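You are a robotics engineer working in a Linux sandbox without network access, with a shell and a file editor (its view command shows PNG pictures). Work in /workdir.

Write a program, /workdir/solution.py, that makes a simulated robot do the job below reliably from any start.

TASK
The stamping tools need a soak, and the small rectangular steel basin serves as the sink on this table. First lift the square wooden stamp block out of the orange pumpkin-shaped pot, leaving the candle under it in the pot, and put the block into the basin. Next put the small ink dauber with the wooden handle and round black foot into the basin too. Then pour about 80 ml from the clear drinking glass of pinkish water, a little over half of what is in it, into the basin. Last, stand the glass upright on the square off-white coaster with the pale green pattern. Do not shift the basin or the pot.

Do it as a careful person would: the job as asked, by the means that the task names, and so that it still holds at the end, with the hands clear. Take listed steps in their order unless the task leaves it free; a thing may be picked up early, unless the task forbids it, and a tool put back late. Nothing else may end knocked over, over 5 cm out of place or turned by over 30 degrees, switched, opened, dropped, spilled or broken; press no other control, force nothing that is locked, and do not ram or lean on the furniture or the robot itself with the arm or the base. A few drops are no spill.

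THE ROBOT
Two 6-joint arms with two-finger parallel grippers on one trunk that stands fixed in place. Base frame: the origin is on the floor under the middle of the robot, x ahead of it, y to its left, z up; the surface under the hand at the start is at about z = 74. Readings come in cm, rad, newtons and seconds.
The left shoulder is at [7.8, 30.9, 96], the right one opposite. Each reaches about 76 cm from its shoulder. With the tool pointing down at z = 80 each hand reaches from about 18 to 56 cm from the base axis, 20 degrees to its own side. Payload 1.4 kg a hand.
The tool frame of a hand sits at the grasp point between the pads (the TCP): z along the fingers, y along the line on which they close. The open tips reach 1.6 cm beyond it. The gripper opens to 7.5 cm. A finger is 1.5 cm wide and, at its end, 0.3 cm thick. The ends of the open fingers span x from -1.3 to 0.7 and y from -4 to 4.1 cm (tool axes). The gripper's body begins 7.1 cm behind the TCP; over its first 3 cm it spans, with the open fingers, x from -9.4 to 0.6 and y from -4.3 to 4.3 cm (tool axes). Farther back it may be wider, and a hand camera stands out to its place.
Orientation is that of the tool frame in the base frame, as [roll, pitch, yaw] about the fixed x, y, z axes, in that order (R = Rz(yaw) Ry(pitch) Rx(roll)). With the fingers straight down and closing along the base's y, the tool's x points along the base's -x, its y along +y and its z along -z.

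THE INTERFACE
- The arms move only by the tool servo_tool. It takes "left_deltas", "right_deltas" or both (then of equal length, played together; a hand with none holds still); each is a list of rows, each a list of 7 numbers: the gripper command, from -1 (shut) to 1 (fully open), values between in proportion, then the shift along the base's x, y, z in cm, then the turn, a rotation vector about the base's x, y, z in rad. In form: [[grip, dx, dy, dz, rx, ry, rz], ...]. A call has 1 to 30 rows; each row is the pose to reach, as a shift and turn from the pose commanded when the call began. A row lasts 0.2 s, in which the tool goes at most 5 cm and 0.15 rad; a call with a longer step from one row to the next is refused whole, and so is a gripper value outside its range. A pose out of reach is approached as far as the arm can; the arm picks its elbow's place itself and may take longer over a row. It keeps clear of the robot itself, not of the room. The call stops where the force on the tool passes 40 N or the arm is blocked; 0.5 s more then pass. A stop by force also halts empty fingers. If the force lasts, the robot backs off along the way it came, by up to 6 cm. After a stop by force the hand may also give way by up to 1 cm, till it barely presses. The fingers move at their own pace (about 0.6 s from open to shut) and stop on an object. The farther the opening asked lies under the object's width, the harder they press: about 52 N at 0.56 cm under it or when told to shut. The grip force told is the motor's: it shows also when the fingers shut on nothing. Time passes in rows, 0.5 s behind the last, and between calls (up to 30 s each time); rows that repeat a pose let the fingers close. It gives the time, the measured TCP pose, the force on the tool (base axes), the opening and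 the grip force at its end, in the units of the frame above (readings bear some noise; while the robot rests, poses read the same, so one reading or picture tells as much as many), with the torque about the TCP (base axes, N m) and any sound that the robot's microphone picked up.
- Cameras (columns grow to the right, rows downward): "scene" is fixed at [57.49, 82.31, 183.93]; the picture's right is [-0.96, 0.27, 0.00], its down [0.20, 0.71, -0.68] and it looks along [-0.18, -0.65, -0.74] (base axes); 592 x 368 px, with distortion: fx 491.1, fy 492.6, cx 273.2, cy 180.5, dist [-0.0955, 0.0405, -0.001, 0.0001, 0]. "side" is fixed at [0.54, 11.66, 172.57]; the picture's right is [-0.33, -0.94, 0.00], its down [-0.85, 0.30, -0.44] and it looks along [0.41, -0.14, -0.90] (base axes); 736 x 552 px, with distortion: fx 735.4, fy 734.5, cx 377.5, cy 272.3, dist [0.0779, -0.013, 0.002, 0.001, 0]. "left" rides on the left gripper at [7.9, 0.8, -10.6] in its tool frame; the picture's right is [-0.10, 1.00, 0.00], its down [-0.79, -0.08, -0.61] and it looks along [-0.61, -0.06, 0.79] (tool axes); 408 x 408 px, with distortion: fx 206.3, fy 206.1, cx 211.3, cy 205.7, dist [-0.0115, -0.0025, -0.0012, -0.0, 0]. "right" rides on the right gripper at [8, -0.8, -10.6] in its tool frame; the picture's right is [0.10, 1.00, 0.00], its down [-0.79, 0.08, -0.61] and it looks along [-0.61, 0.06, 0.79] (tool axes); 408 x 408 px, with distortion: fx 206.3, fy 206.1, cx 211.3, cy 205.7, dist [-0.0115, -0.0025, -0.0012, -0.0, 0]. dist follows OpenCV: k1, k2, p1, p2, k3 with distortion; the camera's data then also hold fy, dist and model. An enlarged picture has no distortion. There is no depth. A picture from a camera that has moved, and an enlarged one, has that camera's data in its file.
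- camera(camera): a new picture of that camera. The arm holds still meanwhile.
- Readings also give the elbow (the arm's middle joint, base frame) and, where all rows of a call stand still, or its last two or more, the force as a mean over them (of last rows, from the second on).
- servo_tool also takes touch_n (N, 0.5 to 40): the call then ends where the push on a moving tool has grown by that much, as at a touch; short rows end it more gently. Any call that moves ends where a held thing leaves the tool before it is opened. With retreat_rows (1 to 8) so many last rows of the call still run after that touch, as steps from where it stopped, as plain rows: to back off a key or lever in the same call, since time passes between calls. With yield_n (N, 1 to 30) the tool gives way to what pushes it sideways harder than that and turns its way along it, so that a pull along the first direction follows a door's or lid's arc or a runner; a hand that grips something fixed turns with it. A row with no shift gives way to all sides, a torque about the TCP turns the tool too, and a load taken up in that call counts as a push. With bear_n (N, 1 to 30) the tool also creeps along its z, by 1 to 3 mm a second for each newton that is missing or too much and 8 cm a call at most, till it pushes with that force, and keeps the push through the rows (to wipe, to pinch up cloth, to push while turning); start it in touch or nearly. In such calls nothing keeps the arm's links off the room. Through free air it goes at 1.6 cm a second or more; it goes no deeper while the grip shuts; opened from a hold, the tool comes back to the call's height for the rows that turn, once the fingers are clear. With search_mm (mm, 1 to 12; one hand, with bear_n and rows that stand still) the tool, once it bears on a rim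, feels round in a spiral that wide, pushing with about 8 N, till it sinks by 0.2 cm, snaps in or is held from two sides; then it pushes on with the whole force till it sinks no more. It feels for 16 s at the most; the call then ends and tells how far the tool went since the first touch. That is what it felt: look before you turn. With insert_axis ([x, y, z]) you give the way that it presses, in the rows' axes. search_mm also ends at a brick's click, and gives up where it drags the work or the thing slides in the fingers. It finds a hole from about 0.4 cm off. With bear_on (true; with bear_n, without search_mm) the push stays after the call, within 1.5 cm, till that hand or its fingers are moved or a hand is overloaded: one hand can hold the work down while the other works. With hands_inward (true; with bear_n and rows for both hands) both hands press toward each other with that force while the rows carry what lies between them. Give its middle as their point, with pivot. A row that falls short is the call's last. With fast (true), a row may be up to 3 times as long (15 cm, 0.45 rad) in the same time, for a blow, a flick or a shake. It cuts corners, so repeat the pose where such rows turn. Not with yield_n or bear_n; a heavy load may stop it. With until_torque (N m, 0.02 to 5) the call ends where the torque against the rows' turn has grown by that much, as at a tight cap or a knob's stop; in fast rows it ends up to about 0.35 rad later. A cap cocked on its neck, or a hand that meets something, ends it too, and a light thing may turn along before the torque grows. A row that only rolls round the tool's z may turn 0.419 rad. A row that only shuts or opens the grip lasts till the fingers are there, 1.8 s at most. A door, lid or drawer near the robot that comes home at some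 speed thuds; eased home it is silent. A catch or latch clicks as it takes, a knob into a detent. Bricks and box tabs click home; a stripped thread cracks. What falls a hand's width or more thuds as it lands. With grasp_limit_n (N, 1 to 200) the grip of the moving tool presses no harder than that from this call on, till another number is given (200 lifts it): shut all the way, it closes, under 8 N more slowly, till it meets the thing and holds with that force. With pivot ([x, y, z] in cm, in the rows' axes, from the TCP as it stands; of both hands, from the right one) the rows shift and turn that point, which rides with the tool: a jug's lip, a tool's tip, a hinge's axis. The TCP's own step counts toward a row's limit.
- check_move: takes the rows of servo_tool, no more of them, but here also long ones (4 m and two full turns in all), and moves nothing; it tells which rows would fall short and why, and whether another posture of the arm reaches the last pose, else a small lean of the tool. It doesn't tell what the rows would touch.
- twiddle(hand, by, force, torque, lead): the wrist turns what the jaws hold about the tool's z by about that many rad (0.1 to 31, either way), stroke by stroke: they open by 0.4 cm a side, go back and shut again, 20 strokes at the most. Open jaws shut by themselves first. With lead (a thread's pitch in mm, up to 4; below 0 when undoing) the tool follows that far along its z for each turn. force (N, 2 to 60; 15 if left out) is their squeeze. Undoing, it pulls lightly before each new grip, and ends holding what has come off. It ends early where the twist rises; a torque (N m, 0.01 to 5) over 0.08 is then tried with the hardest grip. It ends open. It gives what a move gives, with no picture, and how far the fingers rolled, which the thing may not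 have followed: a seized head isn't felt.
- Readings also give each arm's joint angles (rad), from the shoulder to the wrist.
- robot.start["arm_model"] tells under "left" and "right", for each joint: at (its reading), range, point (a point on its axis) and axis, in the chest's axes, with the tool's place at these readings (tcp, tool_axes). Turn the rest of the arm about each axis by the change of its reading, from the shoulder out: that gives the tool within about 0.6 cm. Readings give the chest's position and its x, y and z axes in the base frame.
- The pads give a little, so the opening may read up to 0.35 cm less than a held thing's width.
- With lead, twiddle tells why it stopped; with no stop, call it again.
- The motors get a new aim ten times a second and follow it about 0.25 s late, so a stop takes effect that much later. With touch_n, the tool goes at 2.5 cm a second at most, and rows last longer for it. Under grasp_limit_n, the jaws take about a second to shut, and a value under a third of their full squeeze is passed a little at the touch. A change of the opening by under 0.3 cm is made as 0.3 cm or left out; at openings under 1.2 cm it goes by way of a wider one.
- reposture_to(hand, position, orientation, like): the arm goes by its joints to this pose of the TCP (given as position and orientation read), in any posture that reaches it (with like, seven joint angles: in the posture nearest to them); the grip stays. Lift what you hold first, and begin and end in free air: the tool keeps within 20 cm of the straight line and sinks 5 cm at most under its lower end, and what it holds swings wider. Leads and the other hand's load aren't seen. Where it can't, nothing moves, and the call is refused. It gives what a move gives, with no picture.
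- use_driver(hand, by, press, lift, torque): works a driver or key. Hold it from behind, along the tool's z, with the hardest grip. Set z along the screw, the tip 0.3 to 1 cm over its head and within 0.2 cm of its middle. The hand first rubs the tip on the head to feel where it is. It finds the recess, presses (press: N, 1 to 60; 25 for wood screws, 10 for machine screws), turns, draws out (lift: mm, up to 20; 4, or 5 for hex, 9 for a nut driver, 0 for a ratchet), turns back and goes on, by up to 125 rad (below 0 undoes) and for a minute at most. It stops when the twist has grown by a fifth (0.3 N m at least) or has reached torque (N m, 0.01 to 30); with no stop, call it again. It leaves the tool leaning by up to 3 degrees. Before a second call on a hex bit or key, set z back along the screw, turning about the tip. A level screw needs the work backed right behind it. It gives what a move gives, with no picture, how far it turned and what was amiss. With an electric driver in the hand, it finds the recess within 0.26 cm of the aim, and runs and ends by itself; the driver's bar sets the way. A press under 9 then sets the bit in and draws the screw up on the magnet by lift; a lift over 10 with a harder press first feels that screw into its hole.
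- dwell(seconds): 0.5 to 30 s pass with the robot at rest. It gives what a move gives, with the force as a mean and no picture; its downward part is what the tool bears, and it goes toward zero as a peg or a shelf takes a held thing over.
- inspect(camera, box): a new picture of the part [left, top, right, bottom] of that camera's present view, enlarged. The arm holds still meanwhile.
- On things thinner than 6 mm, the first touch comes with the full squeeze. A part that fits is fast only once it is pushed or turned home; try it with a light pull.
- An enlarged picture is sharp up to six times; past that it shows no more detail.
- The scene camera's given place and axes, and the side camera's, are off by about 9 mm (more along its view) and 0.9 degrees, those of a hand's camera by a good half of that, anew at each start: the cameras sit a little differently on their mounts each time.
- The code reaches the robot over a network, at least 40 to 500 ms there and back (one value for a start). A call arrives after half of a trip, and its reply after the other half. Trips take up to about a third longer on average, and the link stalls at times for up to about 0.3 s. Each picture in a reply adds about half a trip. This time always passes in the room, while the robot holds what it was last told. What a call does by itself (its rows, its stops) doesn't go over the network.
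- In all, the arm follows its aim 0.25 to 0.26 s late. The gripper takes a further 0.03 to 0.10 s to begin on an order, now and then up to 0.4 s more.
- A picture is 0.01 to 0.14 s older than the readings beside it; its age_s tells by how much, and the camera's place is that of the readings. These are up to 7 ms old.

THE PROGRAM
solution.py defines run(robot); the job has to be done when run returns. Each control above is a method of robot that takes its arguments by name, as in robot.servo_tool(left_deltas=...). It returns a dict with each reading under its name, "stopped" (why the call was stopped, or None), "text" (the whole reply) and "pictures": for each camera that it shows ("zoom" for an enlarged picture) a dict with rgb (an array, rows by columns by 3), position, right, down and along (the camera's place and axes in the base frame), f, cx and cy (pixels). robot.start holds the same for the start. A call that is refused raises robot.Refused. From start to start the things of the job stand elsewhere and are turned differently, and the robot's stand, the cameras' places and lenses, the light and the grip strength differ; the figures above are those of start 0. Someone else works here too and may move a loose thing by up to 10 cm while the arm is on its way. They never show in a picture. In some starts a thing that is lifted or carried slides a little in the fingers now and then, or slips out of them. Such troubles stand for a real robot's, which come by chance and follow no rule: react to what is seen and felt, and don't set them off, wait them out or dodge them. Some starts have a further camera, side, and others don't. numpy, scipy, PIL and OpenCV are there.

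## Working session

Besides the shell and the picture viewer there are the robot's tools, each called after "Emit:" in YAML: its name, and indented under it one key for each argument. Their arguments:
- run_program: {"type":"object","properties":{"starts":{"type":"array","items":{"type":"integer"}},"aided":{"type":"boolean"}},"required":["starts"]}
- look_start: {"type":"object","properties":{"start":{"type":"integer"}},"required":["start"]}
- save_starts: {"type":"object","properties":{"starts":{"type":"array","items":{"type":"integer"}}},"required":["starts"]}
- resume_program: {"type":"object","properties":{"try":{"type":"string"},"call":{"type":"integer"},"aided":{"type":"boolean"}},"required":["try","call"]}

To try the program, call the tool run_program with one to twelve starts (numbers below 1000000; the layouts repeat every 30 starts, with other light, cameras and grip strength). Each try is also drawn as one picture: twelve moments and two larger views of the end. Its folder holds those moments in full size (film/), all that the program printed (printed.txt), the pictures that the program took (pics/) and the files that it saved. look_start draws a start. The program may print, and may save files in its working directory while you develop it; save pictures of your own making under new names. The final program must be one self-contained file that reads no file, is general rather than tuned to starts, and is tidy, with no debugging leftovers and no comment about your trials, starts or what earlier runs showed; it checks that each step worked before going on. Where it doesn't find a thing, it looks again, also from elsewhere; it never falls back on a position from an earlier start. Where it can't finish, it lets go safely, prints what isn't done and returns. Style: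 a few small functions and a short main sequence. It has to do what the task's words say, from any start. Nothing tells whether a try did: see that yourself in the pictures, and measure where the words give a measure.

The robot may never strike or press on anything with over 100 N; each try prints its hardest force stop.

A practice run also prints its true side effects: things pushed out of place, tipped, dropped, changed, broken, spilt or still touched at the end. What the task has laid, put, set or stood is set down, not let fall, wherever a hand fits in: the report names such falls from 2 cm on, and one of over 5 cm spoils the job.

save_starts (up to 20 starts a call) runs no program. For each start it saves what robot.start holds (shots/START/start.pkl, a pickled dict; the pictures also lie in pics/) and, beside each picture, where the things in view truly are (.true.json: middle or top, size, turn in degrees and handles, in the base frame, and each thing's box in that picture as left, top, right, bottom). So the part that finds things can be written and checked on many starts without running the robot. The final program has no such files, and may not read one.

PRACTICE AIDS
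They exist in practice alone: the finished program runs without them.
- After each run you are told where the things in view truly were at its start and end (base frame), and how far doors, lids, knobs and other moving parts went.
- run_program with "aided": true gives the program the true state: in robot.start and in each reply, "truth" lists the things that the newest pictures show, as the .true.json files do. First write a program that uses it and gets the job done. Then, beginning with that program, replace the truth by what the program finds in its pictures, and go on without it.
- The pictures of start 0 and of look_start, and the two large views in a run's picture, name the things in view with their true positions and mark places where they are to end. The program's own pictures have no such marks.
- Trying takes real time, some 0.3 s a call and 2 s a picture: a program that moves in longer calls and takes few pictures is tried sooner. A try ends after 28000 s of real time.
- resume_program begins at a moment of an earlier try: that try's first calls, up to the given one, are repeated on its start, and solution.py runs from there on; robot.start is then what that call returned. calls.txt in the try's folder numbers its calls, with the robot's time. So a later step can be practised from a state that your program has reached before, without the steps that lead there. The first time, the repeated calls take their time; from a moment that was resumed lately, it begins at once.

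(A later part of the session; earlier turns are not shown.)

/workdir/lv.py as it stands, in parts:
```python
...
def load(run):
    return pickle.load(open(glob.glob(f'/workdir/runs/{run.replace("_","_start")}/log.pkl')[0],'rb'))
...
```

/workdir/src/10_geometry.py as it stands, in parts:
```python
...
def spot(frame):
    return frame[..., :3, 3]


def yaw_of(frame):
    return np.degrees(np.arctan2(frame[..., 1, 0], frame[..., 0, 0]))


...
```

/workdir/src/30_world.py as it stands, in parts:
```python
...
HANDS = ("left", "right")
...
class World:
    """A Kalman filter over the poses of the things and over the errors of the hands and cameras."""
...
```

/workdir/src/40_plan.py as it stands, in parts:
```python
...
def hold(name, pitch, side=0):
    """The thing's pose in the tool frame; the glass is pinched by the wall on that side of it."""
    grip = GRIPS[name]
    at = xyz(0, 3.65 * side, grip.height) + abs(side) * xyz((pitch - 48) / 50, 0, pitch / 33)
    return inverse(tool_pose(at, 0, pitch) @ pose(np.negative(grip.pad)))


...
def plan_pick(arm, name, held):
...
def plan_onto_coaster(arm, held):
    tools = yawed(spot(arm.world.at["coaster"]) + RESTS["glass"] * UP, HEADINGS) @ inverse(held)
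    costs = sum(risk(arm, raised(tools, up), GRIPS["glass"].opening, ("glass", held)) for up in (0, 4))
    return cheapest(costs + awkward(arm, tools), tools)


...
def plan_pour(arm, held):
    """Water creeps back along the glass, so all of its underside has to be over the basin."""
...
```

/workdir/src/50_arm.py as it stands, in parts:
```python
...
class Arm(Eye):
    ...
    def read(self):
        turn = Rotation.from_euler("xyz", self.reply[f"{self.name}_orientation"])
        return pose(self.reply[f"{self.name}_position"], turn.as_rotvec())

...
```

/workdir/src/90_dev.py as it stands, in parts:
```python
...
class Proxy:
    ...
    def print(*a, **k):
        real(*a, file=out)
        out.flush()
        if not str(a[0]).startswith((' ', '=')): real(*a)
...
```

```bash
cd /workdir && awk '/== close_on glass/{p=1} p' runs/034_start119/log.txt | grep -v -e take | sed 's/fix\[.*//' | cut -c1-165 | head -62
```

```text
== close_on glass cpu 46
  118 t232 r  2 ( 63.5 -13.7  86.8 h  71 p 56) -> ( 63.6 -13.8  86.8 h  71 p 56) d[ 0.07 -0.04 -0.01] w3.81 F[-2. -1.  0.] 
  119 t234 r  3 ( 63.7 -13.7  84.2 h  70 p 55) -> ( 63.6 -13.7  84.4 h  70 p 55) d[-0.06  0.04  0.19] w3.81 F[-3. -1.  2.] 
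  120 t235 r  3 ( 63.7 -13.7  82.4 h  70 p 55) -> ( 63.9 -13.7  82.8 h  70 p 55) d[0.22 0.02 0.38] w3.81 F[0. 0. 1.] 
     123 fit 0.58 moved 0.08 2.0 rim [-0.13 -3.37 -0.71] pitch 52.9 roll -0.2 ( 67.0 -15.0  74.1 y 115 t  2) true( 66.3 -14.7  74.0 y  -4 t  0)
  124 t240 r  1 ( 63.6 -13.7  82.4 h  70 p 55) -> ( 63.6 -13.7  81.8 h  70 p 55) d[-0.08 -0.05 -0.6 ] w3.81 F[ 9. -1.  2.] 
  125 t242 r  2 ( 63.6 -13.7  81.8 h  70 p 55) -> ( 64.0 -13.7  81.9 h  70 p 55) d[0.43 0.08 0.18] w0.99 F[0. 0. 2.] 
  126 t243 r  2 ( 64.0 -13.7  83.7 h  70 p 55) -> ( 63.8 -13.8  82.3 h  70 p 54) d[-0.24 -0.13 -1.46] w0.88 F[-4. -1. -2.] 
  127 t244 r  2 ( 64.0 -13.7  84.1 h  70 p 55) -> ( 63.2 -13.9  82.5 h  70 p 53) d[-0.74 -0.23 -1.61] w0.88 F[-3.  0. -3.] 
  128 t246 r  2 ( 64.0 -13.7  84.3 h  70 p 55) -> ( 63.7 -13.5  84.7 h  70 p 55) d[-0.27  0.13  0.38] w0.41 F[13. -0. -3.] 
     130 held glass ( 66.6 -14.9  76.7 y 115 t  1) true( 66.3 -14.2  73.7 y   9 t  7)
     131 fit 0.60 moved 2.07 2.9 rim [ 0.54 -3.55  0.67] pitch 57.9 roll -2.2 ( 66.7 -14.8  74.6 y 115 t  3) true( 66.3 -14.2  73.7 y   9 t  7)
== approach basin cpu 47
  133 t260 r 40 ( 44.3  -2.3  97.4 h   6 p 36) -> ( 44.1  -2.1  98.0 h   7 p 35) d[-0.21  0.16  0.59] w0.27 F[-9. -8. -8.] 
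     135 held glass ( 40.9  -6.5  89.0 y  52 t 23) true( 43.1  -4.8  86.1 y -48 t 15)
     135 r   dauber  0.56 ( 59.9   6.6  74.2 y-159 t  0) true( 57.6   7.1  74.4 y -58 t  0)
     135 r   basin   0.45 ( 55.9   3.8  74.1 y-149 t  5) true( 55.9   3.5  74.0 y-134 t  0)
     135 r   basin   0.41 ( 55.3   3.5  74.3 y  33 t  3) true( 55.9   3.5  74.0 y-134 t  0)
     136 r Z basin   0.35 ( 55.4   3.5  74.4 y-147 t  4) true( 55.9   3.5  74.0 y-134 t  0)
     135 r   block   0.21 ( 55.9   2.2  74.3 y -32 t  1) true( 54.4   2.5  75.0 y -31 t  3)
     135 r   block   0.19 ( 55.0   2.1  75.5 y-170 t  1) true( 54.4   2.5  75.0 y -31 t  3)
  137 t269 r  8 ( 38.4  -2.8 107.4 h   6 p 36) -> ( 38.9  -2.5 106.5 h   6 p 34) d[ 0.51  0.33 -0.87] w0.27 F[ 2.  0. -5.] 
     139 held glass ( 35.5  -6.7  97.4 y  53 t 24) true( 38.1  -5.3  94.6 y -48 t 15)
     139 r   dauber  0.57 ( 58.9   7.0  74.4 y-160 t  1) true( 57.6   7.1  74.4 y -58 t  0)
     139 r   basin   0.46 ( 55.4   4.2  73.8 y-152 t  3) true( 55.9   3.5  74.0 y-134 t  0)
     139 r   basin   0.43 ( 55.3   4.1  74.0 y  29 t  2) true( 55.9   3.5  74.0 y-134 t  0)
     140 r Z basin   0.41 ( 56.6   3.3  73.9 y  46 t  1) true( 55.9   3.5  74.0 y-134 t  0)
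     139 r   block   0.18 ( 54.3   2.3  74.8 y-170 t  1) true( 54.4   2.5  75.0 y -31 t  3)
     139 r   block   0.17 ( 61.7   8.9  74.7 y  21 t  1) true( 54.4   2.5  75.0 y -31 t  3)
  141 t278 r 13 ( 49.6  -8.3  99.9 h  41 p 36) -> ( 48.5  -9.0 100.0 h  40 p 35) d[-1.17 -0.72  0.16] w0.27 F[-6. -1. -6.] 
     143 held glass ( 47.7 -13.8  90.7 y  86 t 23) true( 49.6 -11.1  88.1 y -14 t 15)
     143 r   pot     0.90 ( 47.6  25.4  74.2 y-101 t  1) true( 47.0  25.0  74.0 y   0 t  0)
     143 r   dauber  0.57 ( 58.2   6.6  74.6 y-128 t  1) true( 57.6   7.1  74.4 y -58 t  0)
     143 r   basin   0.59 ( 56.7   3.1  73.6 y  45 t  0) true( 55.9   3.5  74.0 y-134 t  0)
     143 r   basin   0.48 ( 56.7   3.2  73.5 y  44 t  0) true( 55.9   3.5  74.0 y-134 t  0)
     144 r Z basin   0.70 ( 56.7   3.5  73.4 y  45 t  1) true( 55.9   3.5  74.0 y-134 t  0)
     143 r   block   0.31 ( 55.4   2.4  74.7 y -31 t  2) true( 54.4   2.5  75.0 y -31 t  3)
     143 r   block   0.31 ( 55.5   2.4  74.6 y -31 t  2) true( 54.4   2.5  75.0 y -31 t  3)
     145 r Z block   0.69 ( 55.6   2.7  74.4 y -31 t  2) true( 54.4   2.5  75.0 y -31 t  3)
  146 t290 r 18 ( 55.4   8.0  94.9 h   6 p 58) -> ( 55.7   8.0  93.9 h   7 p 58) d[ 0.26 -0.04 -1.03] w0.24 F[-2. -0. -4.] 
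  147 t292 r  2 ( 55.4   8.0  94.9 h   6 p 58) -> ( 55.6   8.3  93.6 h   6 p 57) d[ 0.16  0.29 -1.32] w0.24 F[11. 13. -4.] 
  148 t293 r  1 ( 55.4   8.0  94.9 h   6 p 58) -> ( 55.4   8.1  94.7 h   6 p 58) d[-0.04  0.06 -0.21] w0.24 F[10. 13. -4.] 
     150 held glass ( 55.9   4.3  84.8 y  50 t  0) true( 56.6   5.7  82.8 y -46 t  8)
== water_held  cpu 59
     153 held glass ( 55.9   4.3  84.9 y  50 t  0) true( 56.6   5.7  82.8 y -46 t  8)
     154 fit 0.73 moved 2.33 9.8 rim [ 0.7  -3.73  1.84] pitch 50.4 roll -8.5 ( 57.9   5.4  84.2 y  51 t  9) true( 56.7   5.7  82.8 y -46 t  8)
water 138 (0.92)
Setback: the glass has swung in the fingers, so the pour is planned anew
== pour  cpu 60
== pick_up glass cpu 60
   !! 156 | stopped in row 6 (right hand): the held thing left the tool; the commanded pose is now the measured one
Setback: the glass slipped out of the fingers
  157 t311 r  7 ( 49.3 -23.7  95.5 h  60 p 36) -> ( 49.2 -23.9  95.6 h  60 p 36) d[-0.17 -0.14  0.09] w0.00 F[-4. -0. -1.] 
  158 t313 r  2 ( 49.2 -23.9  95.6 h  60 p 36) -> ( 49.2 -23.8  95.6 h  60 p 36) d[ 0.03  0.05 -0.  ] w7.51 F[-1. -0. -0.] 
== pour  cpu 61
== pick_up glass cpu 61
  159 t330 r 19 ( 24.0 -40.0 104.0 h -10 p 10) -> ( 24.2 -39.7 103.6 h  -9 p  9) d[ 0.25  0.29 -0.4 ] w7.51 F[-0.  0. -2.] 
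== approach glass cpu 73
  160 t336 l 25 ( 42.2 -12.9  99.4 h -30 p 44) -> ( 42.3 -12.5  99.8 h -30 p 44) d[0.09 0.38 0.42] w7.51 F[-6.  9. -4.] 
     162 l   glass   0.01 ( 51.5 -17.0  73.3 y 149 t  1) true( 53.3 -11.0  72.4 y -84 t 87)
     162 l   glass   0.09 ( 59.0 -16.3  74.2 y 158 t  0) true( 53.3 -11.0  72.4 y -84 t 87)
  163 t341 l  7 ( 47.8  -9.2  91.9 h -30 p 44) -> ( 47.5  -9.3  91.8 h -30 p 44) d[-0.36 -0.08 -0.16] w7.51 F[-6.  5. -0.] 
```

```bash
cd /workdir && awk '/== pick_up glass/{p=1} p' runs/034_start52/log.txt | grep -v -e take | sed 's/fix\[.*//' | cut -c1-165 | head -50;  awk '/== pick_up glass/{p=1} p' runs/023_start52/log.txt | grep -v -e take | sed 's/fix\[.*//' | cut -c1-165 | grep -E '^  [0-9]|fit' | head -24
```

```text
== pick_up glass cpu 39
  105 t187 l 19 ( 24.0  40.0 104.0 h  10 p 10) -> ( 24.2  39.9 103.7 h  10 p  9) d[ 0.24 -0.13 -0.35] w7.46 F[-1. -2. -3.] 
== approach glass cpu 50
  106 t191 r 13 ( 46.9 -17.2  99.7 h  20 p 43) -> ( 46.6 -17.3  99.8 h  19 p 42) d[-0.34 -0.09  0.04] w7.49 F[-4. -1. -1.] 
     108 r   basin   0.61 ( 59.6   3.5  73.2 y -88 t  1) true( 59.2   2.6  74.0 y -90 t  0)
     108 r   block   0.19 ( 60.3   3.8  74.4 y  52 t  1) true( 58.3   2.5  75.0 y -90 t  3)
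     108 r   dauber  0.29 ( 57.9  -1.6  74.9 y-140 t  1) true( 57.2  -1.7  74.4 y  84 t  0)
     108 r   glass   0.32 ( 58.8 -16.6  74.4 y-167 t  1) true( 57.8 -16.9  74.0 y-132 t  0)
     108 r   glass   0.32 ( 58.8 -16.6  74.4 y-167 t  1) true( 57.8 -16.9  74.0 y-132 t  0)
     109 r Z glass   0.52 ( 59.0 -16.5  74.0 y-167 t  0) true( 57.8 -16.9  74.0 y-132 t  0)
  110 t197 r 10 ( 58.1 -13.0  86.7 h  20 p 65) -> ( 58.1 -12.9  86.9 h  20 p 65) d[-0.09  0.12  0.12] w7.49 F[-5. -1.  2.] 
     113 fit 0.64 moved 0.24 1.5 rim [ 3.33 -3.98  1.2 ] pitch 63.4 roll -1.0 ( 59.3 -16.6  74.1 y 176 t  2) true( 57.8 -16.9  74.0 y-132 t  0)
== close_on glass cpu 52
  114 t200 r  2 ( 57.9 -12.7  86.7 h  20 p 65) -> ( 58.0 -12.7  86.8 h  20 p 65) d[0.11 0.06 0.01] w3.79 F[-3.  0.  1.] 
  115 t201 r  3 ( 58.1 -13.0  84.5 h  20 p 65) -> ( 58.5 -12.8  85.1 h  20 p 66) d[0.39 0.25 0.57] w3.79 F[-0.  2. -0.] 
  116 t202 r  3 ( 58.1 -13.0  82.7 h  20 p 65) -> ( 58.0 -13.0  82.6 h  20 p 65) d[-0.08 -0.   -0.13] w3.79 F[-4. -0.  3.] 
     119 fit 0.63 moved 0.17 1.7 rim [-0.4  -3.59 -0.75] pitch 63.2 roll -0.3 ( 59.0 -16.4  74.1 y 176 t  2) true( 57.8 -16.9  74.0 y-132 t  0)
  120 t206 r  2 ( 58.1 -13.1  82.6 h  20 p 65) -> ( 58.2 -13.1  82.6 h  20 p 65) d[ 0.03 -0.04  0.01] w0.86 F[-1.  1.  3.] 
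  121 t207 r  2 ( 58.2 -13.1  84.4 h  20 p 65) -> ( 57.9 -13.3  82.9 h  20 p 64) d[-0.28 -0.19 -1.52] w0.84 F[-0.  1. -4.] 
  122 t208 r  2 ( 58.2 -13.1  84.7 h  20 p 65) -> ( 57.3 -13.4  83.1 h  20 p 61) d[-0.89 -0.27 -1.59] w0.82 F[ 0. -0. -5.] 
  123 t209 r  2 ( 58.2 -13.1  84.9 h  20 p 65) -> ( 57.2 -13.3  83.2 h  20 p 61) d[-0.96 -0.19 -1.7 ] w0.82 F[-0.  0. -7.] 
  124 t210 r  2 ( 58.2 -13.1  85.0 h  20 p 65) -> ( 57.8 -13.1  84.2 h  20 p 63) d[-0.37 -0.01 -0.79] w0.82 F[-1.  0. -7.] 
  125 t211 r  2 ( 58.2 -13.1  86.0 h  20 p 65) -> ( 58.4 -12.9  86.1 h  20 p 65) d[0.27 0.24 0.09] w0.82 F[-2. -0. -7.] 
     127 held glass ( 59.3 -16.3  77.5 y 177 t  1) true( 58.1 -16.3  76.7 y-130 t  4)
     128 fit 0.74 moved 0.70 3.7 rim [-0.27 -3.45 -0.5 ] pitch 62.7 roll -2.9 ( 59.5 -15.6  77.3 y 177 t  4) true( 58.1 -16.3  76.7 y-130 t  4)
== approach basin cpu 54
Setback: the hand can't get at the basin
== pour  cpu 54
== pick_up glass cpu 54
== approach basin cpu 54
Setback: the hand can't get at the basin
== pour  cpu 54
== pick_up glass cpu 54
== approach basin cpu 54
Setback: the hand can't get at the basin
== let_go  cpu 55
== set_down  cpu 55
     130 held glass ( 59.5 -15.6  77.4 y 177 t  4) true( 58.2 -16.3  76.7 y-130 t  4)
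     131 fit 0.73 moved 0.07 0.3 rim [-0.27 -3.48 -0.52] pitch 62.6 roll -3.2 ( 59.5 -15.6  77.4 y 177 t  5) true( 58.2 -16.3  76.7 y-130 t  4)
  132 t217 r  4 ( 58.1 -13.2  85.6 h  20 p 63) -> ( 58.2 -13.4  85.7 h  20 p 63) d[ 0.08 -0.17  0.13] w0.82 F[-0. -1. -8.] 
  133 t219 r  3 ( 58.1 -13.2  83.9 h  20 p 63) -> ( 58.5 -13.1  85.8 h  20 p 64) d[0.36 0.11 1.88] w0.82 F[ 0. -0. -0.] 
  134 t219 r  1 ( 58.1 -13.2  85.2 h  20 p 63) -> ( 58.3 -13.1  85.4 h  20 p 64) d[0.2  0.09 0.29] w0.82 F[-0. -1. -2.] 
  135 t220 r  1 ( 58.1 -13.2  84.8 h  20 p 63) -> ( 58.0 -13.3  84.7 h  20 p 62) d[-0.09 -0.03 -0.14] w0.82 F[-1. -1. -4.] 
  136 t221 r  1 ( 58.1 -13.2  84.1 h  20 p 63) -> ( 57.9 -13.3  83.8 h  20 p 62) d[-0.23 -0.11 -0.32] w0.82 F[-1. -1. -2.] 
  137 t222 r  1 ( 58.1 -13.2  83.2 h  20 p 63) -> ( 58.3 -13.2  83.4 h  20 p 63) d[0.16 0.08 0.2 ] w0.82 F[-4. -1. -0.] 
  138 t222 r  1 ( 58.1 -13.2  82.8 h  20 p 63) -> ( 58.2 -13.2  82.8 h  20 p 63) d[0.06 0.04 0.03] w0.82 F[-2. -1. -3.] 
  139 t223 r  1 ( 58.1 -13.2  82.2 h  20 p 63) -> ( 58.3 -13.1  82.8 h  20 p 64) d[0.15 0.13 0.55] w0.82 F[-2. -1. -3.] 
  140 t224 r  1 ( 58.1 -13.2  82.3 h  20 p 63) -> ( 58.3 -13.2  82.7 h  20 p 64) d[0.13 0.06 0.46] w0.82 F[-1. -1.  0.] 
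  141 t226 r  2 ( 58.3 -13.2  82.7 h  20 p 64) -> ( 58.2 -13.2  82.6 h  20 p 63) d[-0.06 -0.05 -0.08] w3.82 F[-2. -0. -0.] 
  142 t226 r  1 ( 58.4 -13.2  83.7 h  20 p 64) -> ( 59.5 -12.9  84.5 h  20 p 64) d[1.07 0.24 0.79] w3.82 F[-2. -0. -3.] 
  105 t186 l 19 ( 44.5 -11.4  97.1 h -60 p 38) -> ( 44.7 -11.5  97.5 h -60 p 38) d[ 0.23 -0.16  0.44] w7.49 F[-9.  8. -4.] 
  109 t191 l 13 ( 55.6 -18.7  86.6 h -60 p 60) -> ( 55.6 -18.9  86.9 h -60 p 60) d[-0.03 -0.18  0.28] w7.49 F[-12.  10.  -0.] 
     112 fit 0.66 moved 0.54 1.6 rim [2.88 3.98 1.6 ] pitch 59.7 roll 1.4 ( 58.9 -17.0  74.3 y 176 t  2) true( 57.8 -16.9  74.0 y-132 t  0)
  113 t195 l  2 ( 55.4 -18.8  86.6 h -60 p 61) -> ( 55.4 -18.7  86.5 h -60 p 61) d[ 0.01  0.03 -0.13] w3.79 F[-6.  6.  0.] 
  114 t196 l  3 ( 55.8 -18.7  84.4 h -60 p 60) -> ( 55.5 -18.6  84.2 h -60 p 60) d[-0.29  0.09 -0.23] w3.79 F[ 0. -1.  0.] 
  115 t197 l  2 ( 55.8 -18.7  82.6 h -60 p 60) -> ( 55.8 -18.7  82.6 h -60 p 60) d[ 0.07 -0.03  0.03] w3.79 F[-5.  4.  2.] 
     118 fit 0.71 moved 0.19 2.3 rim [-0.32  3.45 -0.99] pitch 57.4 roll -0.1 ( 58.7 -16.6  74.2 y 176 t  2) true( 57.8 -16.9  74.0 y-132 t  0)
  119 t200 l  2 ( 55.9 -18.8  82.6 h -60 p 60) -> ( 56.1 -18.8  82.7 h -60 p 60) d[0.2  0.05 0.16] w0.72 F[-4.  4.  1.] 
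  120 t201 l  2 ( 56.1 -18.8  84.5 h -60 p 60) -> ( 55.9 -18.5  82.9 h -60 p 59) d[-0.24  0.26 -1.64] w0.72 F[-7.  6. -1.] 
  121 t202 l  2 ( 56.1 -18.8  84.7 h -60 p 60) -> ( 55.8 -18.5  83.0 h -60 p 58) d[-0.32  0.28 -1.65] w0.72 F[ 1. -1. -4.] 
  122 t203 l  2 ( 56.1 -18.8  84.8 h -60 p 60) -> ( 55.7 -18.6  83.2 h -60 p 58) d[-0.39  0.22 -1.61] w0.72 F[10. -9. -6.] 
  123 t204 l  2 ( 56.1 -18.8  85.0 h -60 p 60) -> ( 55.6 -18.2  83.3 h -59 p 57) d[-0.51  0.59 -1.72] w0.72 F[-7.  7. -5.] 
  124 t205 l  2 ( 56.1 -18.8  85.1 h -60 p 60) -> ( 55.9 -18.7  84.4 h -60 p 59) d[-0.21  0.08 -0.68] w0.72 F[-4.  4. -6.] 
  125 t206 l  2 ( 56.1 -18.8  86.2 h -60 p 60) -> ( 56.4 -19.0  86.6 h -60 p 60) d[ 0.25 -0.2   0.41] w0.72 F[ 7. -7. -7.] 
     128 fit 0.75 moved 0.67 3.3 rim [-0.34  3.43 -0.61] pitch 57.2 roll 1.8 ( 59.2 -17.5  78.0 y 176 t  4) true( 58.2 -17.6  77.3 y-137 t  3)
  129 t216 l 30 ( 50.8   8.7  98.7 h  -5 p 46) -> ( 51.0   7.8 102.4 h  -7 p 50) d[ 0.17 -0.92  3.75] w0.53 F[-6.  3. -6.] 
  130 t217 l  2 ( 50.8   8.7  98.7 h  -5 p 46) -> ( 50.7   8.8  99.2 h  -4 p 46) d[-0.09  0.08  0.49] w0.53 F[-6.  2. -5.] 
  135 t227 l 24 ( 59.0  -1.0  91.4 h  -5 p 57) -> ( 58.6  -0.7  90.1 h  -5 p 56) d[-0.46  0.32 -1.27] w0.43 F[-7.  5. -3.] 
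  136 t228 l  1 ( 59.0  -1.0  91.4 h  -5 p 57) -> ( 59.3  -1.2  91.4 h  -5 p 57) d[ 0.28 -0.13  0.06] w0.43 F[-6.  5. -4.] 
     142 fit 0.79 moved 2.81 13.5 rim [-0.06  3.51  0.25] pitch 43.6 roll 2.7 ( 62.1   2.0  82.5 y-129 t 14) true( 60.5   1.6  81.1 y -85 t 13)
  143 t235 l  4 ( 58.4  -1.1  92.1 h  -5 p 44) -> ( 58.7  -1.3  92.8 h  -4 p 45) d[ 0.25 -0.23  0.72] w0.43 F[-13.  10.  -8.] 
  144 t237 l  4 ( 58.4  -0.9  93.4 h  -5 p 46) -> ( 58.3  -0.7  92.0 h  -4 p 44) d[-0.1   0.19 -1.48] w0.43 F[13. -8. -3.] 
  145 t238 l  5 ( 58.4  -0.3  94.4 h  -6 p 51) -> ( 58.4  -0.1  93.8 h  -3 p 49) d[ 0.    0.2  -0.64] w0.43 F[ 6. -4. -4.] 
  146 t240 l  6 ( 58.4   1.0  94.6 h  -7 p 61) -> ( 58.6   1.1  94.0 h  -4 p 60) d[ 0.16  0.08 -0.64] w0.43 F[ 6. -4. -4.] 
```

```bash
cd /workdir && cat > i8.py <<'E'
import glob,re,numpy as np
fit=re.compile(r'fit ([\d.]+) moved ([\d.]+) ([\d.]+) rim \[ *([-\d.]+) +([-\d.]+) +([-\d.]+) *\] pitch ([-\d.]+) roll ([-\d.]+)')
mv=re.compile(r'^  (\d+) t\d+ ([lr]) +\d+ \(.*p *(\d+)\) ->.* w([\d.]+) F')
held=re.compile(r'held glass \(.* t *(\d+)\) ')
out=[]
for d in sorted(glob.glob('runs/01[5-9]_*')+glob.glob('runs/0[23]*_*')):
    try: t=open(d+'/log.txt').read()
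    except: continue
    if '== close_on glass' not in t: continue
    t=t.split('== close_on glass')[1].split('== set_down')[0]
    parts=re.split(r'== (?:approach basin|water_held|approach coaster)',t)
    F=[[float(x) for x in m] for m in fit.findall(t)]
    F0=[[float(x) for x in m] for m in fit.findall(parts[0])]
    if len(F0)<2 or len(parts)<3: continue
    W=[[float(m[4]) for m in map(mv.match,p.split('\n')) if m and float(m[4])<2] for p in parts]
    dips=[int(m[1]) for m in map(re.compile(r'.*held glass \([^)]* t *(\d+)\)').match,parts[1].split('\n')) if m]
    a=F0[-1]; n=len(F0); 
    if len(F)<=n: continue
    b=F[n]; c=F[-1]
    out.append((F0[0][6],'%-13s w %.2f %.2f %.2f %.2f | pitch %4.1f %4.1f %4.1f %4.1f | rimz %5.2f %5.2f %5.2f %5.2f rimx %5.2f| dip %d'%(d[5:],W[0][0],W[0][-1],W[1][-1],[w for w in W if w][-1][-1],F0[0][6],a[6],b[6],c[6],F0[-2][5],a[5],b[5],c[5],a[3],max(dips or [0]))))
for o in sorted(out): print(o[1])
E
python i8.py
```

```text
019_start33   w 0.57 0.57 0.57 0.57 | pitch 18.4 18.4 18.8 18.2 | rimz -1.47 -1.61 -1.48 -1.60 rimx -1.01| dip 2
018_start33   w 0.57 0.57 0.57 0.55 | pitch 18.8 19.0 19.6 18.6 | rimz -1.54 -1.59 -1.62 -1.66 rimx -1.25| dip 2
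024_start123  w 0.61 0.61 0.59 0.59 | pitch 19.7 19.5 19.6 19.5 | rimz -1.40 -1.81 -1.79 -1.80 rimx -1.30| dip 2
024_start120  w 0.60 0.60 0.60 0.56 | pitch 19.8 20.0 20.3 21.4 | rimz -1.87 -1.97 -2.03 -1.86 rimx -1.37| dip 2
023_start53   w 0.53 0.53 0.53 0.45 | pitch 23.7 23.9 23.7 20.6 | rimz -1.09 -1.62 -1.68 -0.89 rimx -1.09| dip 1
019_start31   w 0.55 0.55 0.55 0.53 | pitch 24.7 24.5 24.1 23.9 | rimz -1.24 -1.49 -1.62 -1.63 rimx -1.16| dip 2
024_start121  w 0.53 0.53 0.53 0.51 | pitch 25.3 24.2 24.2 24.0 | rimz -1.17 -1.44 -1.48 -1.49 rimx -1.17| dip 2
018_start31   w 0.53 0.53 0.53 0.51 | pitch 25.4 24.8 24.5 24.0 | rimz -1.13 -1.34 -1.47 -1.53 rimx -1.14| dip 2
015_start16   w 0.49 0.53 0.45 0.42 | pitch 28.6 28.2 27.3 27.2 | rimz -0.85 -1.26 -0.91 -0.47 rimx -0.85| dip 2
023_start40   w 0.53 0.53 0.47 0.46 | pitch 29.1 28.8 27.2 27.0 | rimz -1.13 -1.28 -0.80 -0.93 rimx -0.96| dip 1
034_start310  w 0.56 0.56 0.56 0.56 | pitch 29.3 29.0 28.7 28.3 | rimz -1.33 -1.28 -1.48 -1.51 rimx -1.03| dip 2
016_start16   w 0.49 0.49 0.38 0.28 | pitch 29.4 27.9 26.7 24.7 | rimz -0.55 -0.35 -0.06  0.47 rimx -0.46| dip 2
027_start310  w 0.54 0.52 0.52 0.50 | pitch 29.8 29.2 28.9 29.9 | rimz -1.27 -1.32 -1.30 -1.21 rimx -1.02| dip 1
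018_start35   w 0.55 0.55 0.50 0.36 | pitch 31.3 30.4 25.5 25.2 | rimz -0.92 -1.64 -0.45  0.06 rimx -1.08| dip 3
020_start42   w 0.74 0.73 0.73 0.68 | pitch 32.5 33.0 33.1 31.0 | rimz -1.06 -2.18 -2.18 -2.12 rimx -1.27| dip 1
020_start46   w 0.59 0.59 0.59 0.59 | pitch 33.4 32.6 32.7 31.9 | rimz -0.70 -1.69 -1.84 -1.86 rimx -1.33| dip 2
024_start117  w 0.56 0.56 0.50 0.48 | pitch 34.2 34.1 29.8 29.1 | rimz -1.15 -1.17 -1.25 -1.05 rimx -1.14| dip 1
024_start124  w 0.62 0.62 0.61 0.58 | pitch 34.5 34.2 34.4 33.4 | rimz -0.49 -1.60 -1.62 -1.74 rimx -1.07| dip 2
020_start44   w 0.65 0.65 0.65 0.53 | pitch 34.6 33.0 33.1 29.9 | rimz -1.03 -1.33 -1.31 -1.07 rimx -0.85| dip 1
023_start55   w 0.59 0.59 0.55 0.42 | pitch 34.7 34.1 31.6 26.4 | rimz -0.77 -1.23 -1.20 -1.10 rimx -0.87| dip 13
023_start51   w 0.65 0.65 0.61 0.61 | pitch 36.0 34.5 34.5 34.5 | rimz -0.91 -1.07 -1.09 -1.10 rimx -0.74| dip 2
016_start19   w 0.58 0.56 0.56 0.54 | pitch 37.2 37.0 37.3 37.1 | rimz -1.01 -0.84 -0.86 -0.82 rimx -0.79| dip 2
018_start37   w 0.61 0.59 0.59 0.58 | pitch 38.6 38.5 37.4 37.4 | rimz -1.01 -0.87 -1.10 -1.11 rimx -1.01| dip 1
023_start50   w 0.68 0.59 0.52 0.51 | pitch 39.2 36.2 31.9 31.9 | rimz -1.02 -1.08 -1.30 -1.21 rimx -0.94| dip 2
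025_start134  w 0.60 0.60 0.60 0.60 | pitch 39.6 38.3 38.0 38.3 | rimz -0.91 -1.10 -1.14 -1.06 rimx -0.84| dip 1
020_start48   w 0.68 0.65 0.65 0.65 | pitch 39.7 38.9 38.2 38.2 | rimz -0.92 -0.84 -0.85 -0.88 rimx -0.73| dip 1
015_start25   w 0.64 0.64 0.64 0.62 | pitch 40.2 38.7 38.5 38.1 | rimz -0.84 -0.87 -1.00 -0.99 rimx -0.83| dip 2
020_start43   w 0.70 0.67 0.67 0.66 | pitch 40.8 39.4 38.8 38.9 | rimz -0.86 -0.93 -1.18 -1.14 rimx -0.77| dip 1
020_start45   w 0.66 0.63 0.63 0.59 | pitch 43.2 42.6 43.1 41.9 | rimz -0.84 -0.65 -0.59 -0.66 rimx -0.56| dip 12
027_start317  w 0.64 0.62 0.56 0.48 | pitch 43.3 46.0 39.6 35.5 | rimz -1.06 -0.89 -0.92 -0.85 rimx -0.78| dip 11
015_start21   w 0.69 0.66 0.63 0.54 | pitch 43.7 43.5 39.7 39.8 | rimz -0.65 -0.80 -0.90 -0.80 rimx -0.65| dip 1
024_start118  w 0.65 0.62 0.60 0.60 | pitch 43.7 43.2 42.8 42.6 | rimz -0.98 -0.65 -0.77 -0.76 rimx -0.82| dip 3
015_start19   w 0.70 0.66 0.66 0.65 | pitch 44.1 43.1 43.1 42.9 | rimz -0.89 -0.78 -0.90 -0.86 rimx -0.78| dip 2
034_start56   w 0.70 0.68 0.68 0.62 | pitch 44.5 43.4 51.5 42.5 | rimz -0.68 -0.81  0.54 -0.97 rimx -0.75| dip 11
020_start47   w 0.70 0.63 0.55 0.49 | pitch 44.6 41.2 37.0 36.9 | rimz -0.71 -0.72 -0.82 -0.81 rimx -0.90| dip 3
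027_start313  w 0.74 0.70 0.70 0.50 | pitch 45.1 45.7 42.9 36.9 | rimz -0.68 -1.01 -0.98 -1.02 rimx -1.02| dip 12
020_start49   w 0.73 0.70 0.68 0.65 | pitch 45.4 41.8 41.9 41.0 | rimz -0.63 -0.92 -0.97 -0.95 rimx -0.87| dip 1
025_start128  w 0.71 0.68 0.68 0.68 | pitch 45.4 49.3 46.8 41.9 | rimz -0.70  0.22 -0.75 -0.99 rimx -0.91| dip 12
025_start135  w 0.58 0.58 0.58 0.54 | pitch 46.7 43.7 43.8 43.9 | rimz -0.75 -0.45 -0.42 -0.39 rimx -0.52| dip 13
025_start146  w 0.69 0.67 0.67 0.62 | pitch 48.7 46.3 51.6 48.2 | rimz -0.97 -1.05 -0.38 -0.73 rimx -0.41| dip 11
025_start139  w 0.70 0.70 0.70 0.67 | pitch 49.2 50.1 48.5 48.7 | rimz -0.58 -0.09 -0.67 -0.57 rimx -0.72| dip 11
034_start313  w 0.72 0.70 0.70 0.59 | pitch 50.2 50.4 49.1 42.4 | rimz -0.62 -0.45 -0.77 -0.44 rimx -0.59| dip 10
019_start35   w 0.67 0.61 0.61 0.52 | pitch 50.7 50.3 50.5 51.5 | rimz -0.61 -0.31 -0.33  0.60 rimx -0.51| dip 22
023_start56   w 0.74 0.70 0.70 0.70 | pitch 50.7 49.2 49.8 49.2 | rimz -0.58 -0.66 -0.67 -0.68 rimx -0.60| dip 11
024_start122  w 0.75 0.75 0.73 0.70 | pitch 52.1 51.4 50.9 48.1 | rimz -1.06 -0.91 -1.01 -1.37 rimx -0.36| dip 11
034_start119  w 0.99 0.41 0.24 0.00 | pitch 52.9 57.9 50.4 50.4 | rimz -0.71  0.67  1.84  1.84 rimx  0.54| dip 24
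024_start119  w 0.88 0.82 0.54 0.48 | pitch 54.0 50.1 37.4 35.2 | rimz -0.90 -0.96 -0.39 -0.08 rimx -0.49| dip 13
025_start126  w 0.81 0.76 0.76 0.73 | pitch 55.2 49.2 47.1 47.1 | rimz -0.67 -1.06 -1.50 -1.49 rimx -0.21| dip 10
023_start52   w 0.72 0.72 0.43 0.36 | pitch 57.4 57.2 43.6 40.9 | rimz -0.99 -0.61  0.25  0.46 rimx -0.34| dip 11
025_start142  w 0.84 0.80 0.66 0.56 | pitch 58.5 57.8 51.6 50.8 | rimz -0.66 -0.58 -0.18 -0.20 rimx -0.37| dip 11
016_start24   w 0.90 0.61 0.61 0.59 | pitch 59.2 50.0 49.9 50.1 | rimz -0.48 -0.61 -0.64 -0.59 rimx -0.33| dip 21
020_start41   w 0.86 0.62 0.45 0.39 | pitch 59.5 51.6 42.4 37.8 | rimz -0.57 -0.72  0.09  0.37 rimx -0.32| dip 21
015_start24   w 0.80 0.65 0.65 0.63 | pitch 59.9 57.4 57.8 57.3 | rimz -0.73 -0.25 -0.25 -0.25 rimx -0.45| dip 21
025_start149  w 1.02 0.71 0.71 0.54 | pitch 64.5 60.4 60.4 54.9 | rimz -0.91 -0.35 -0.31  0.09 rimx -0.36| dip 21
023_start54   w 0.68 0.67 0.67 0.65 | pitch 65.5 63.2 63.7 64.0 | rimz -0.84 -0.07 -0.00  0.07 rimx -0.20| dip 22
```

```bash
cd /workdir && cat > i9.py <<'E'
from lv import *
from types import SimpleNamespace as NS
r,n,edge=sys.argv[1],int(sys.argv[2]),float(sys.argv[3])
e=[e for e in load(r) if e['n']<=n][-1]; W=World(); W.at=dict(e['at']); W.edge=edge
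if 'errors' in e: W.errors,W.edge=e['errors'],e['edge']
print(e['n'],W.edge,{k:(spot(f).round(1),round(yaw_of(f))) for k,f in W.at.items()})
for h in HANDS:
    arm=NS(name=h,world=W)
    for side in (-1,1):
        o=f'{h[0]} {side:2d}'
        for p in range(30,66,5):
            held=hold('glass',p,side); c=plan_pick(arm,'glass',held)[0]
            o+=f' |{p} {c:5.1f}'+(f' {plan_pour(arm,held)[0]:5.1f} {plan_onto_coaster(arm,held)[0]:3.0f}' if c<100 else ' '*10)
        print(o)
E
python i9.py 034_52 104 28.3; python i9.py 034_52 104 27.3; grep -E '^     (5|6|7|8|9|1[0-9]) ' runs/034_start52/log.txt | grep Z | cut -c1-120;  grep -E '^  (9[0-9]|10[0-9]|12[0-9]) t' runs/034_start52/log.txt | sed 's/(.*fix/fix/' | tail -8
```

```text
104 28.3 {'pot': (array([42.8, 20.5, 74. ]), -122), 'basin': (array([60.2,  2.9, 73.9]), -89), 'glass': (array([ 59.1, -16.6,  74. ]), 176), 'coaster': (array([ 40.5, -21.7,  74. ]), 54), 'block': (array([59.7,  2.9, 74.7]), -180), 'dauber': (array([58.4, -1.8, 74.7]), -100)}
l -1 |30 1941.6           |35 1665.2           |40 1133.2           |45 691.8           |50 317.3           |55  41.6   8.3   0 |60   2.8   8.3   0 |65   0.3   8.3   0
l  1 |30 1956.7           |35 1672.5           |40 1363.6           |45 788.9           |50 329.7           |55  44.7  13.0   0 |60   3.0   8.9   0 |65   0.4   8.2   0
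r -1 |30   0.6 1902.5   0 |35   0.5 1049.1   0 |40   0.4 613.8   0 |45   0.4 218.8   0 |50   0.3  64.0   0 |55   0.0  14.3   0 |60   0.0  10.6   0 |65   0.0  10.0   0
r  1 |30   0.6 985.5   0 |35   0.6 582.2   0 |40   0.5 204.4   0 |45   0.4  19.0   0 |50   0.2   6.1   0 |55   0.0   5.1   0 |60   0.0   4.8   0 |65   0.0   4.8   0
104 27.3 {'pot': (array([42.8, 20.5, 74. ]), -122), 'basin': (array([60.2,  2.9, 73.9]), -89), 'glass': (array([ 59.1, -16.6,  74. ]), 176), 'coaster': (array([ 40.5, -21.7,  74. ]), 54), 'block': (array([59.7,  2.9, 74.7]), -180), 'dauber': (array([58.4, -1.8, 74.7]), -100)}
l -1 |30 1941.6           |35 1665.2           |40 1289.2           |45 730.3           |50 339.4           |55  44.1  24.1   0 |60   2.9  24.1   0 |65   0.3  23.8   0
l  1 |30 1959.5           |35 1675.9           |40 1364.1           |45 941.6           |50 398.4           |55  48.9  32.4   0 |60   3.6  25.9   0 |65   0.6  24.5   0
r -1 |30   0.6 2482.3   0 |35   0.5 1585.6   0 |40   0.4 1059.5   0 |45   0.4 646.1   0 |50   0.3 167.5   0 |55   0.2  81.4   0 |60   0.0  75.5   0 |65   0.0  25.5   0
r  1 |30   0.6 1390.6   0 |35   0.6 816.8   0 |40   0.5 409.4   0 |45   0.4 110.1   0 |50   0.3  28.2   0 |55   0.0  24.0   0 |60   0.0  24.1   0 |65   0.0  23.9   0
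     7 r Z pot     0.85 ( 40.1  17.5  71.4 y-122 t  4) true( 42.0  20.0  74.0 y   0 t  0)
     8 r Z basin   0.65 ( 58.9   2.3  72.1 y -89 t  3) true( 59.2   2.6  74.0 y -90 t  0)
     9 r Z dauber  0.88 ( 36.9   2.9  74.3 y-135 t  1) true( 35.1   3.5  74.0 y  49 t  0)
     10 r Z glass   0.53 ( 60.1 -17.2  74.4 y 176 t  1) true( 57.8 -16.9  74.0 y-132 t  0)
     11 r Z coaster 0.89 ( 41.5 -22.0  74.1 y  54 t  1) true( 39.3 -21.7  74.0 y-127 t  0)
     16 l Z block   0.83 ( 43.2  20.5  80.8 y   2 t  2) true( 42.0  20.0  81.5 y   0 t  0)
  105 t187 l 19 fix[ 0.6  0.1 -0.5  1.6  2.2 -1.9] 
  106 t191 r 13 fix[ 0.4  0.8  0.8  2.4 -4.   0.5] 
  120 t206 r  2 fix[ 0.4  0.6  1.5  2.6 -4.7  0.1] 
  121 t207 r  2 fix[ 0.4  0.6  1.5  2.6 -4.7  0.1] 
  122 t208 r  2 fix[ 0.4  0.6  1.5  2.6 -4.7  0.1] 
  123 t209 r  2 fix[ 0.5  0.6  1.5  2.6 -4.7  0.1] 
  124 t210 r  2 fix[ 0.4  0.6  1.5  2.6 -4.6  0.1] 
  125 t211 r  2 fix[ 0.4  0.6  1.5  2.6 -4.6  0.1] 
```

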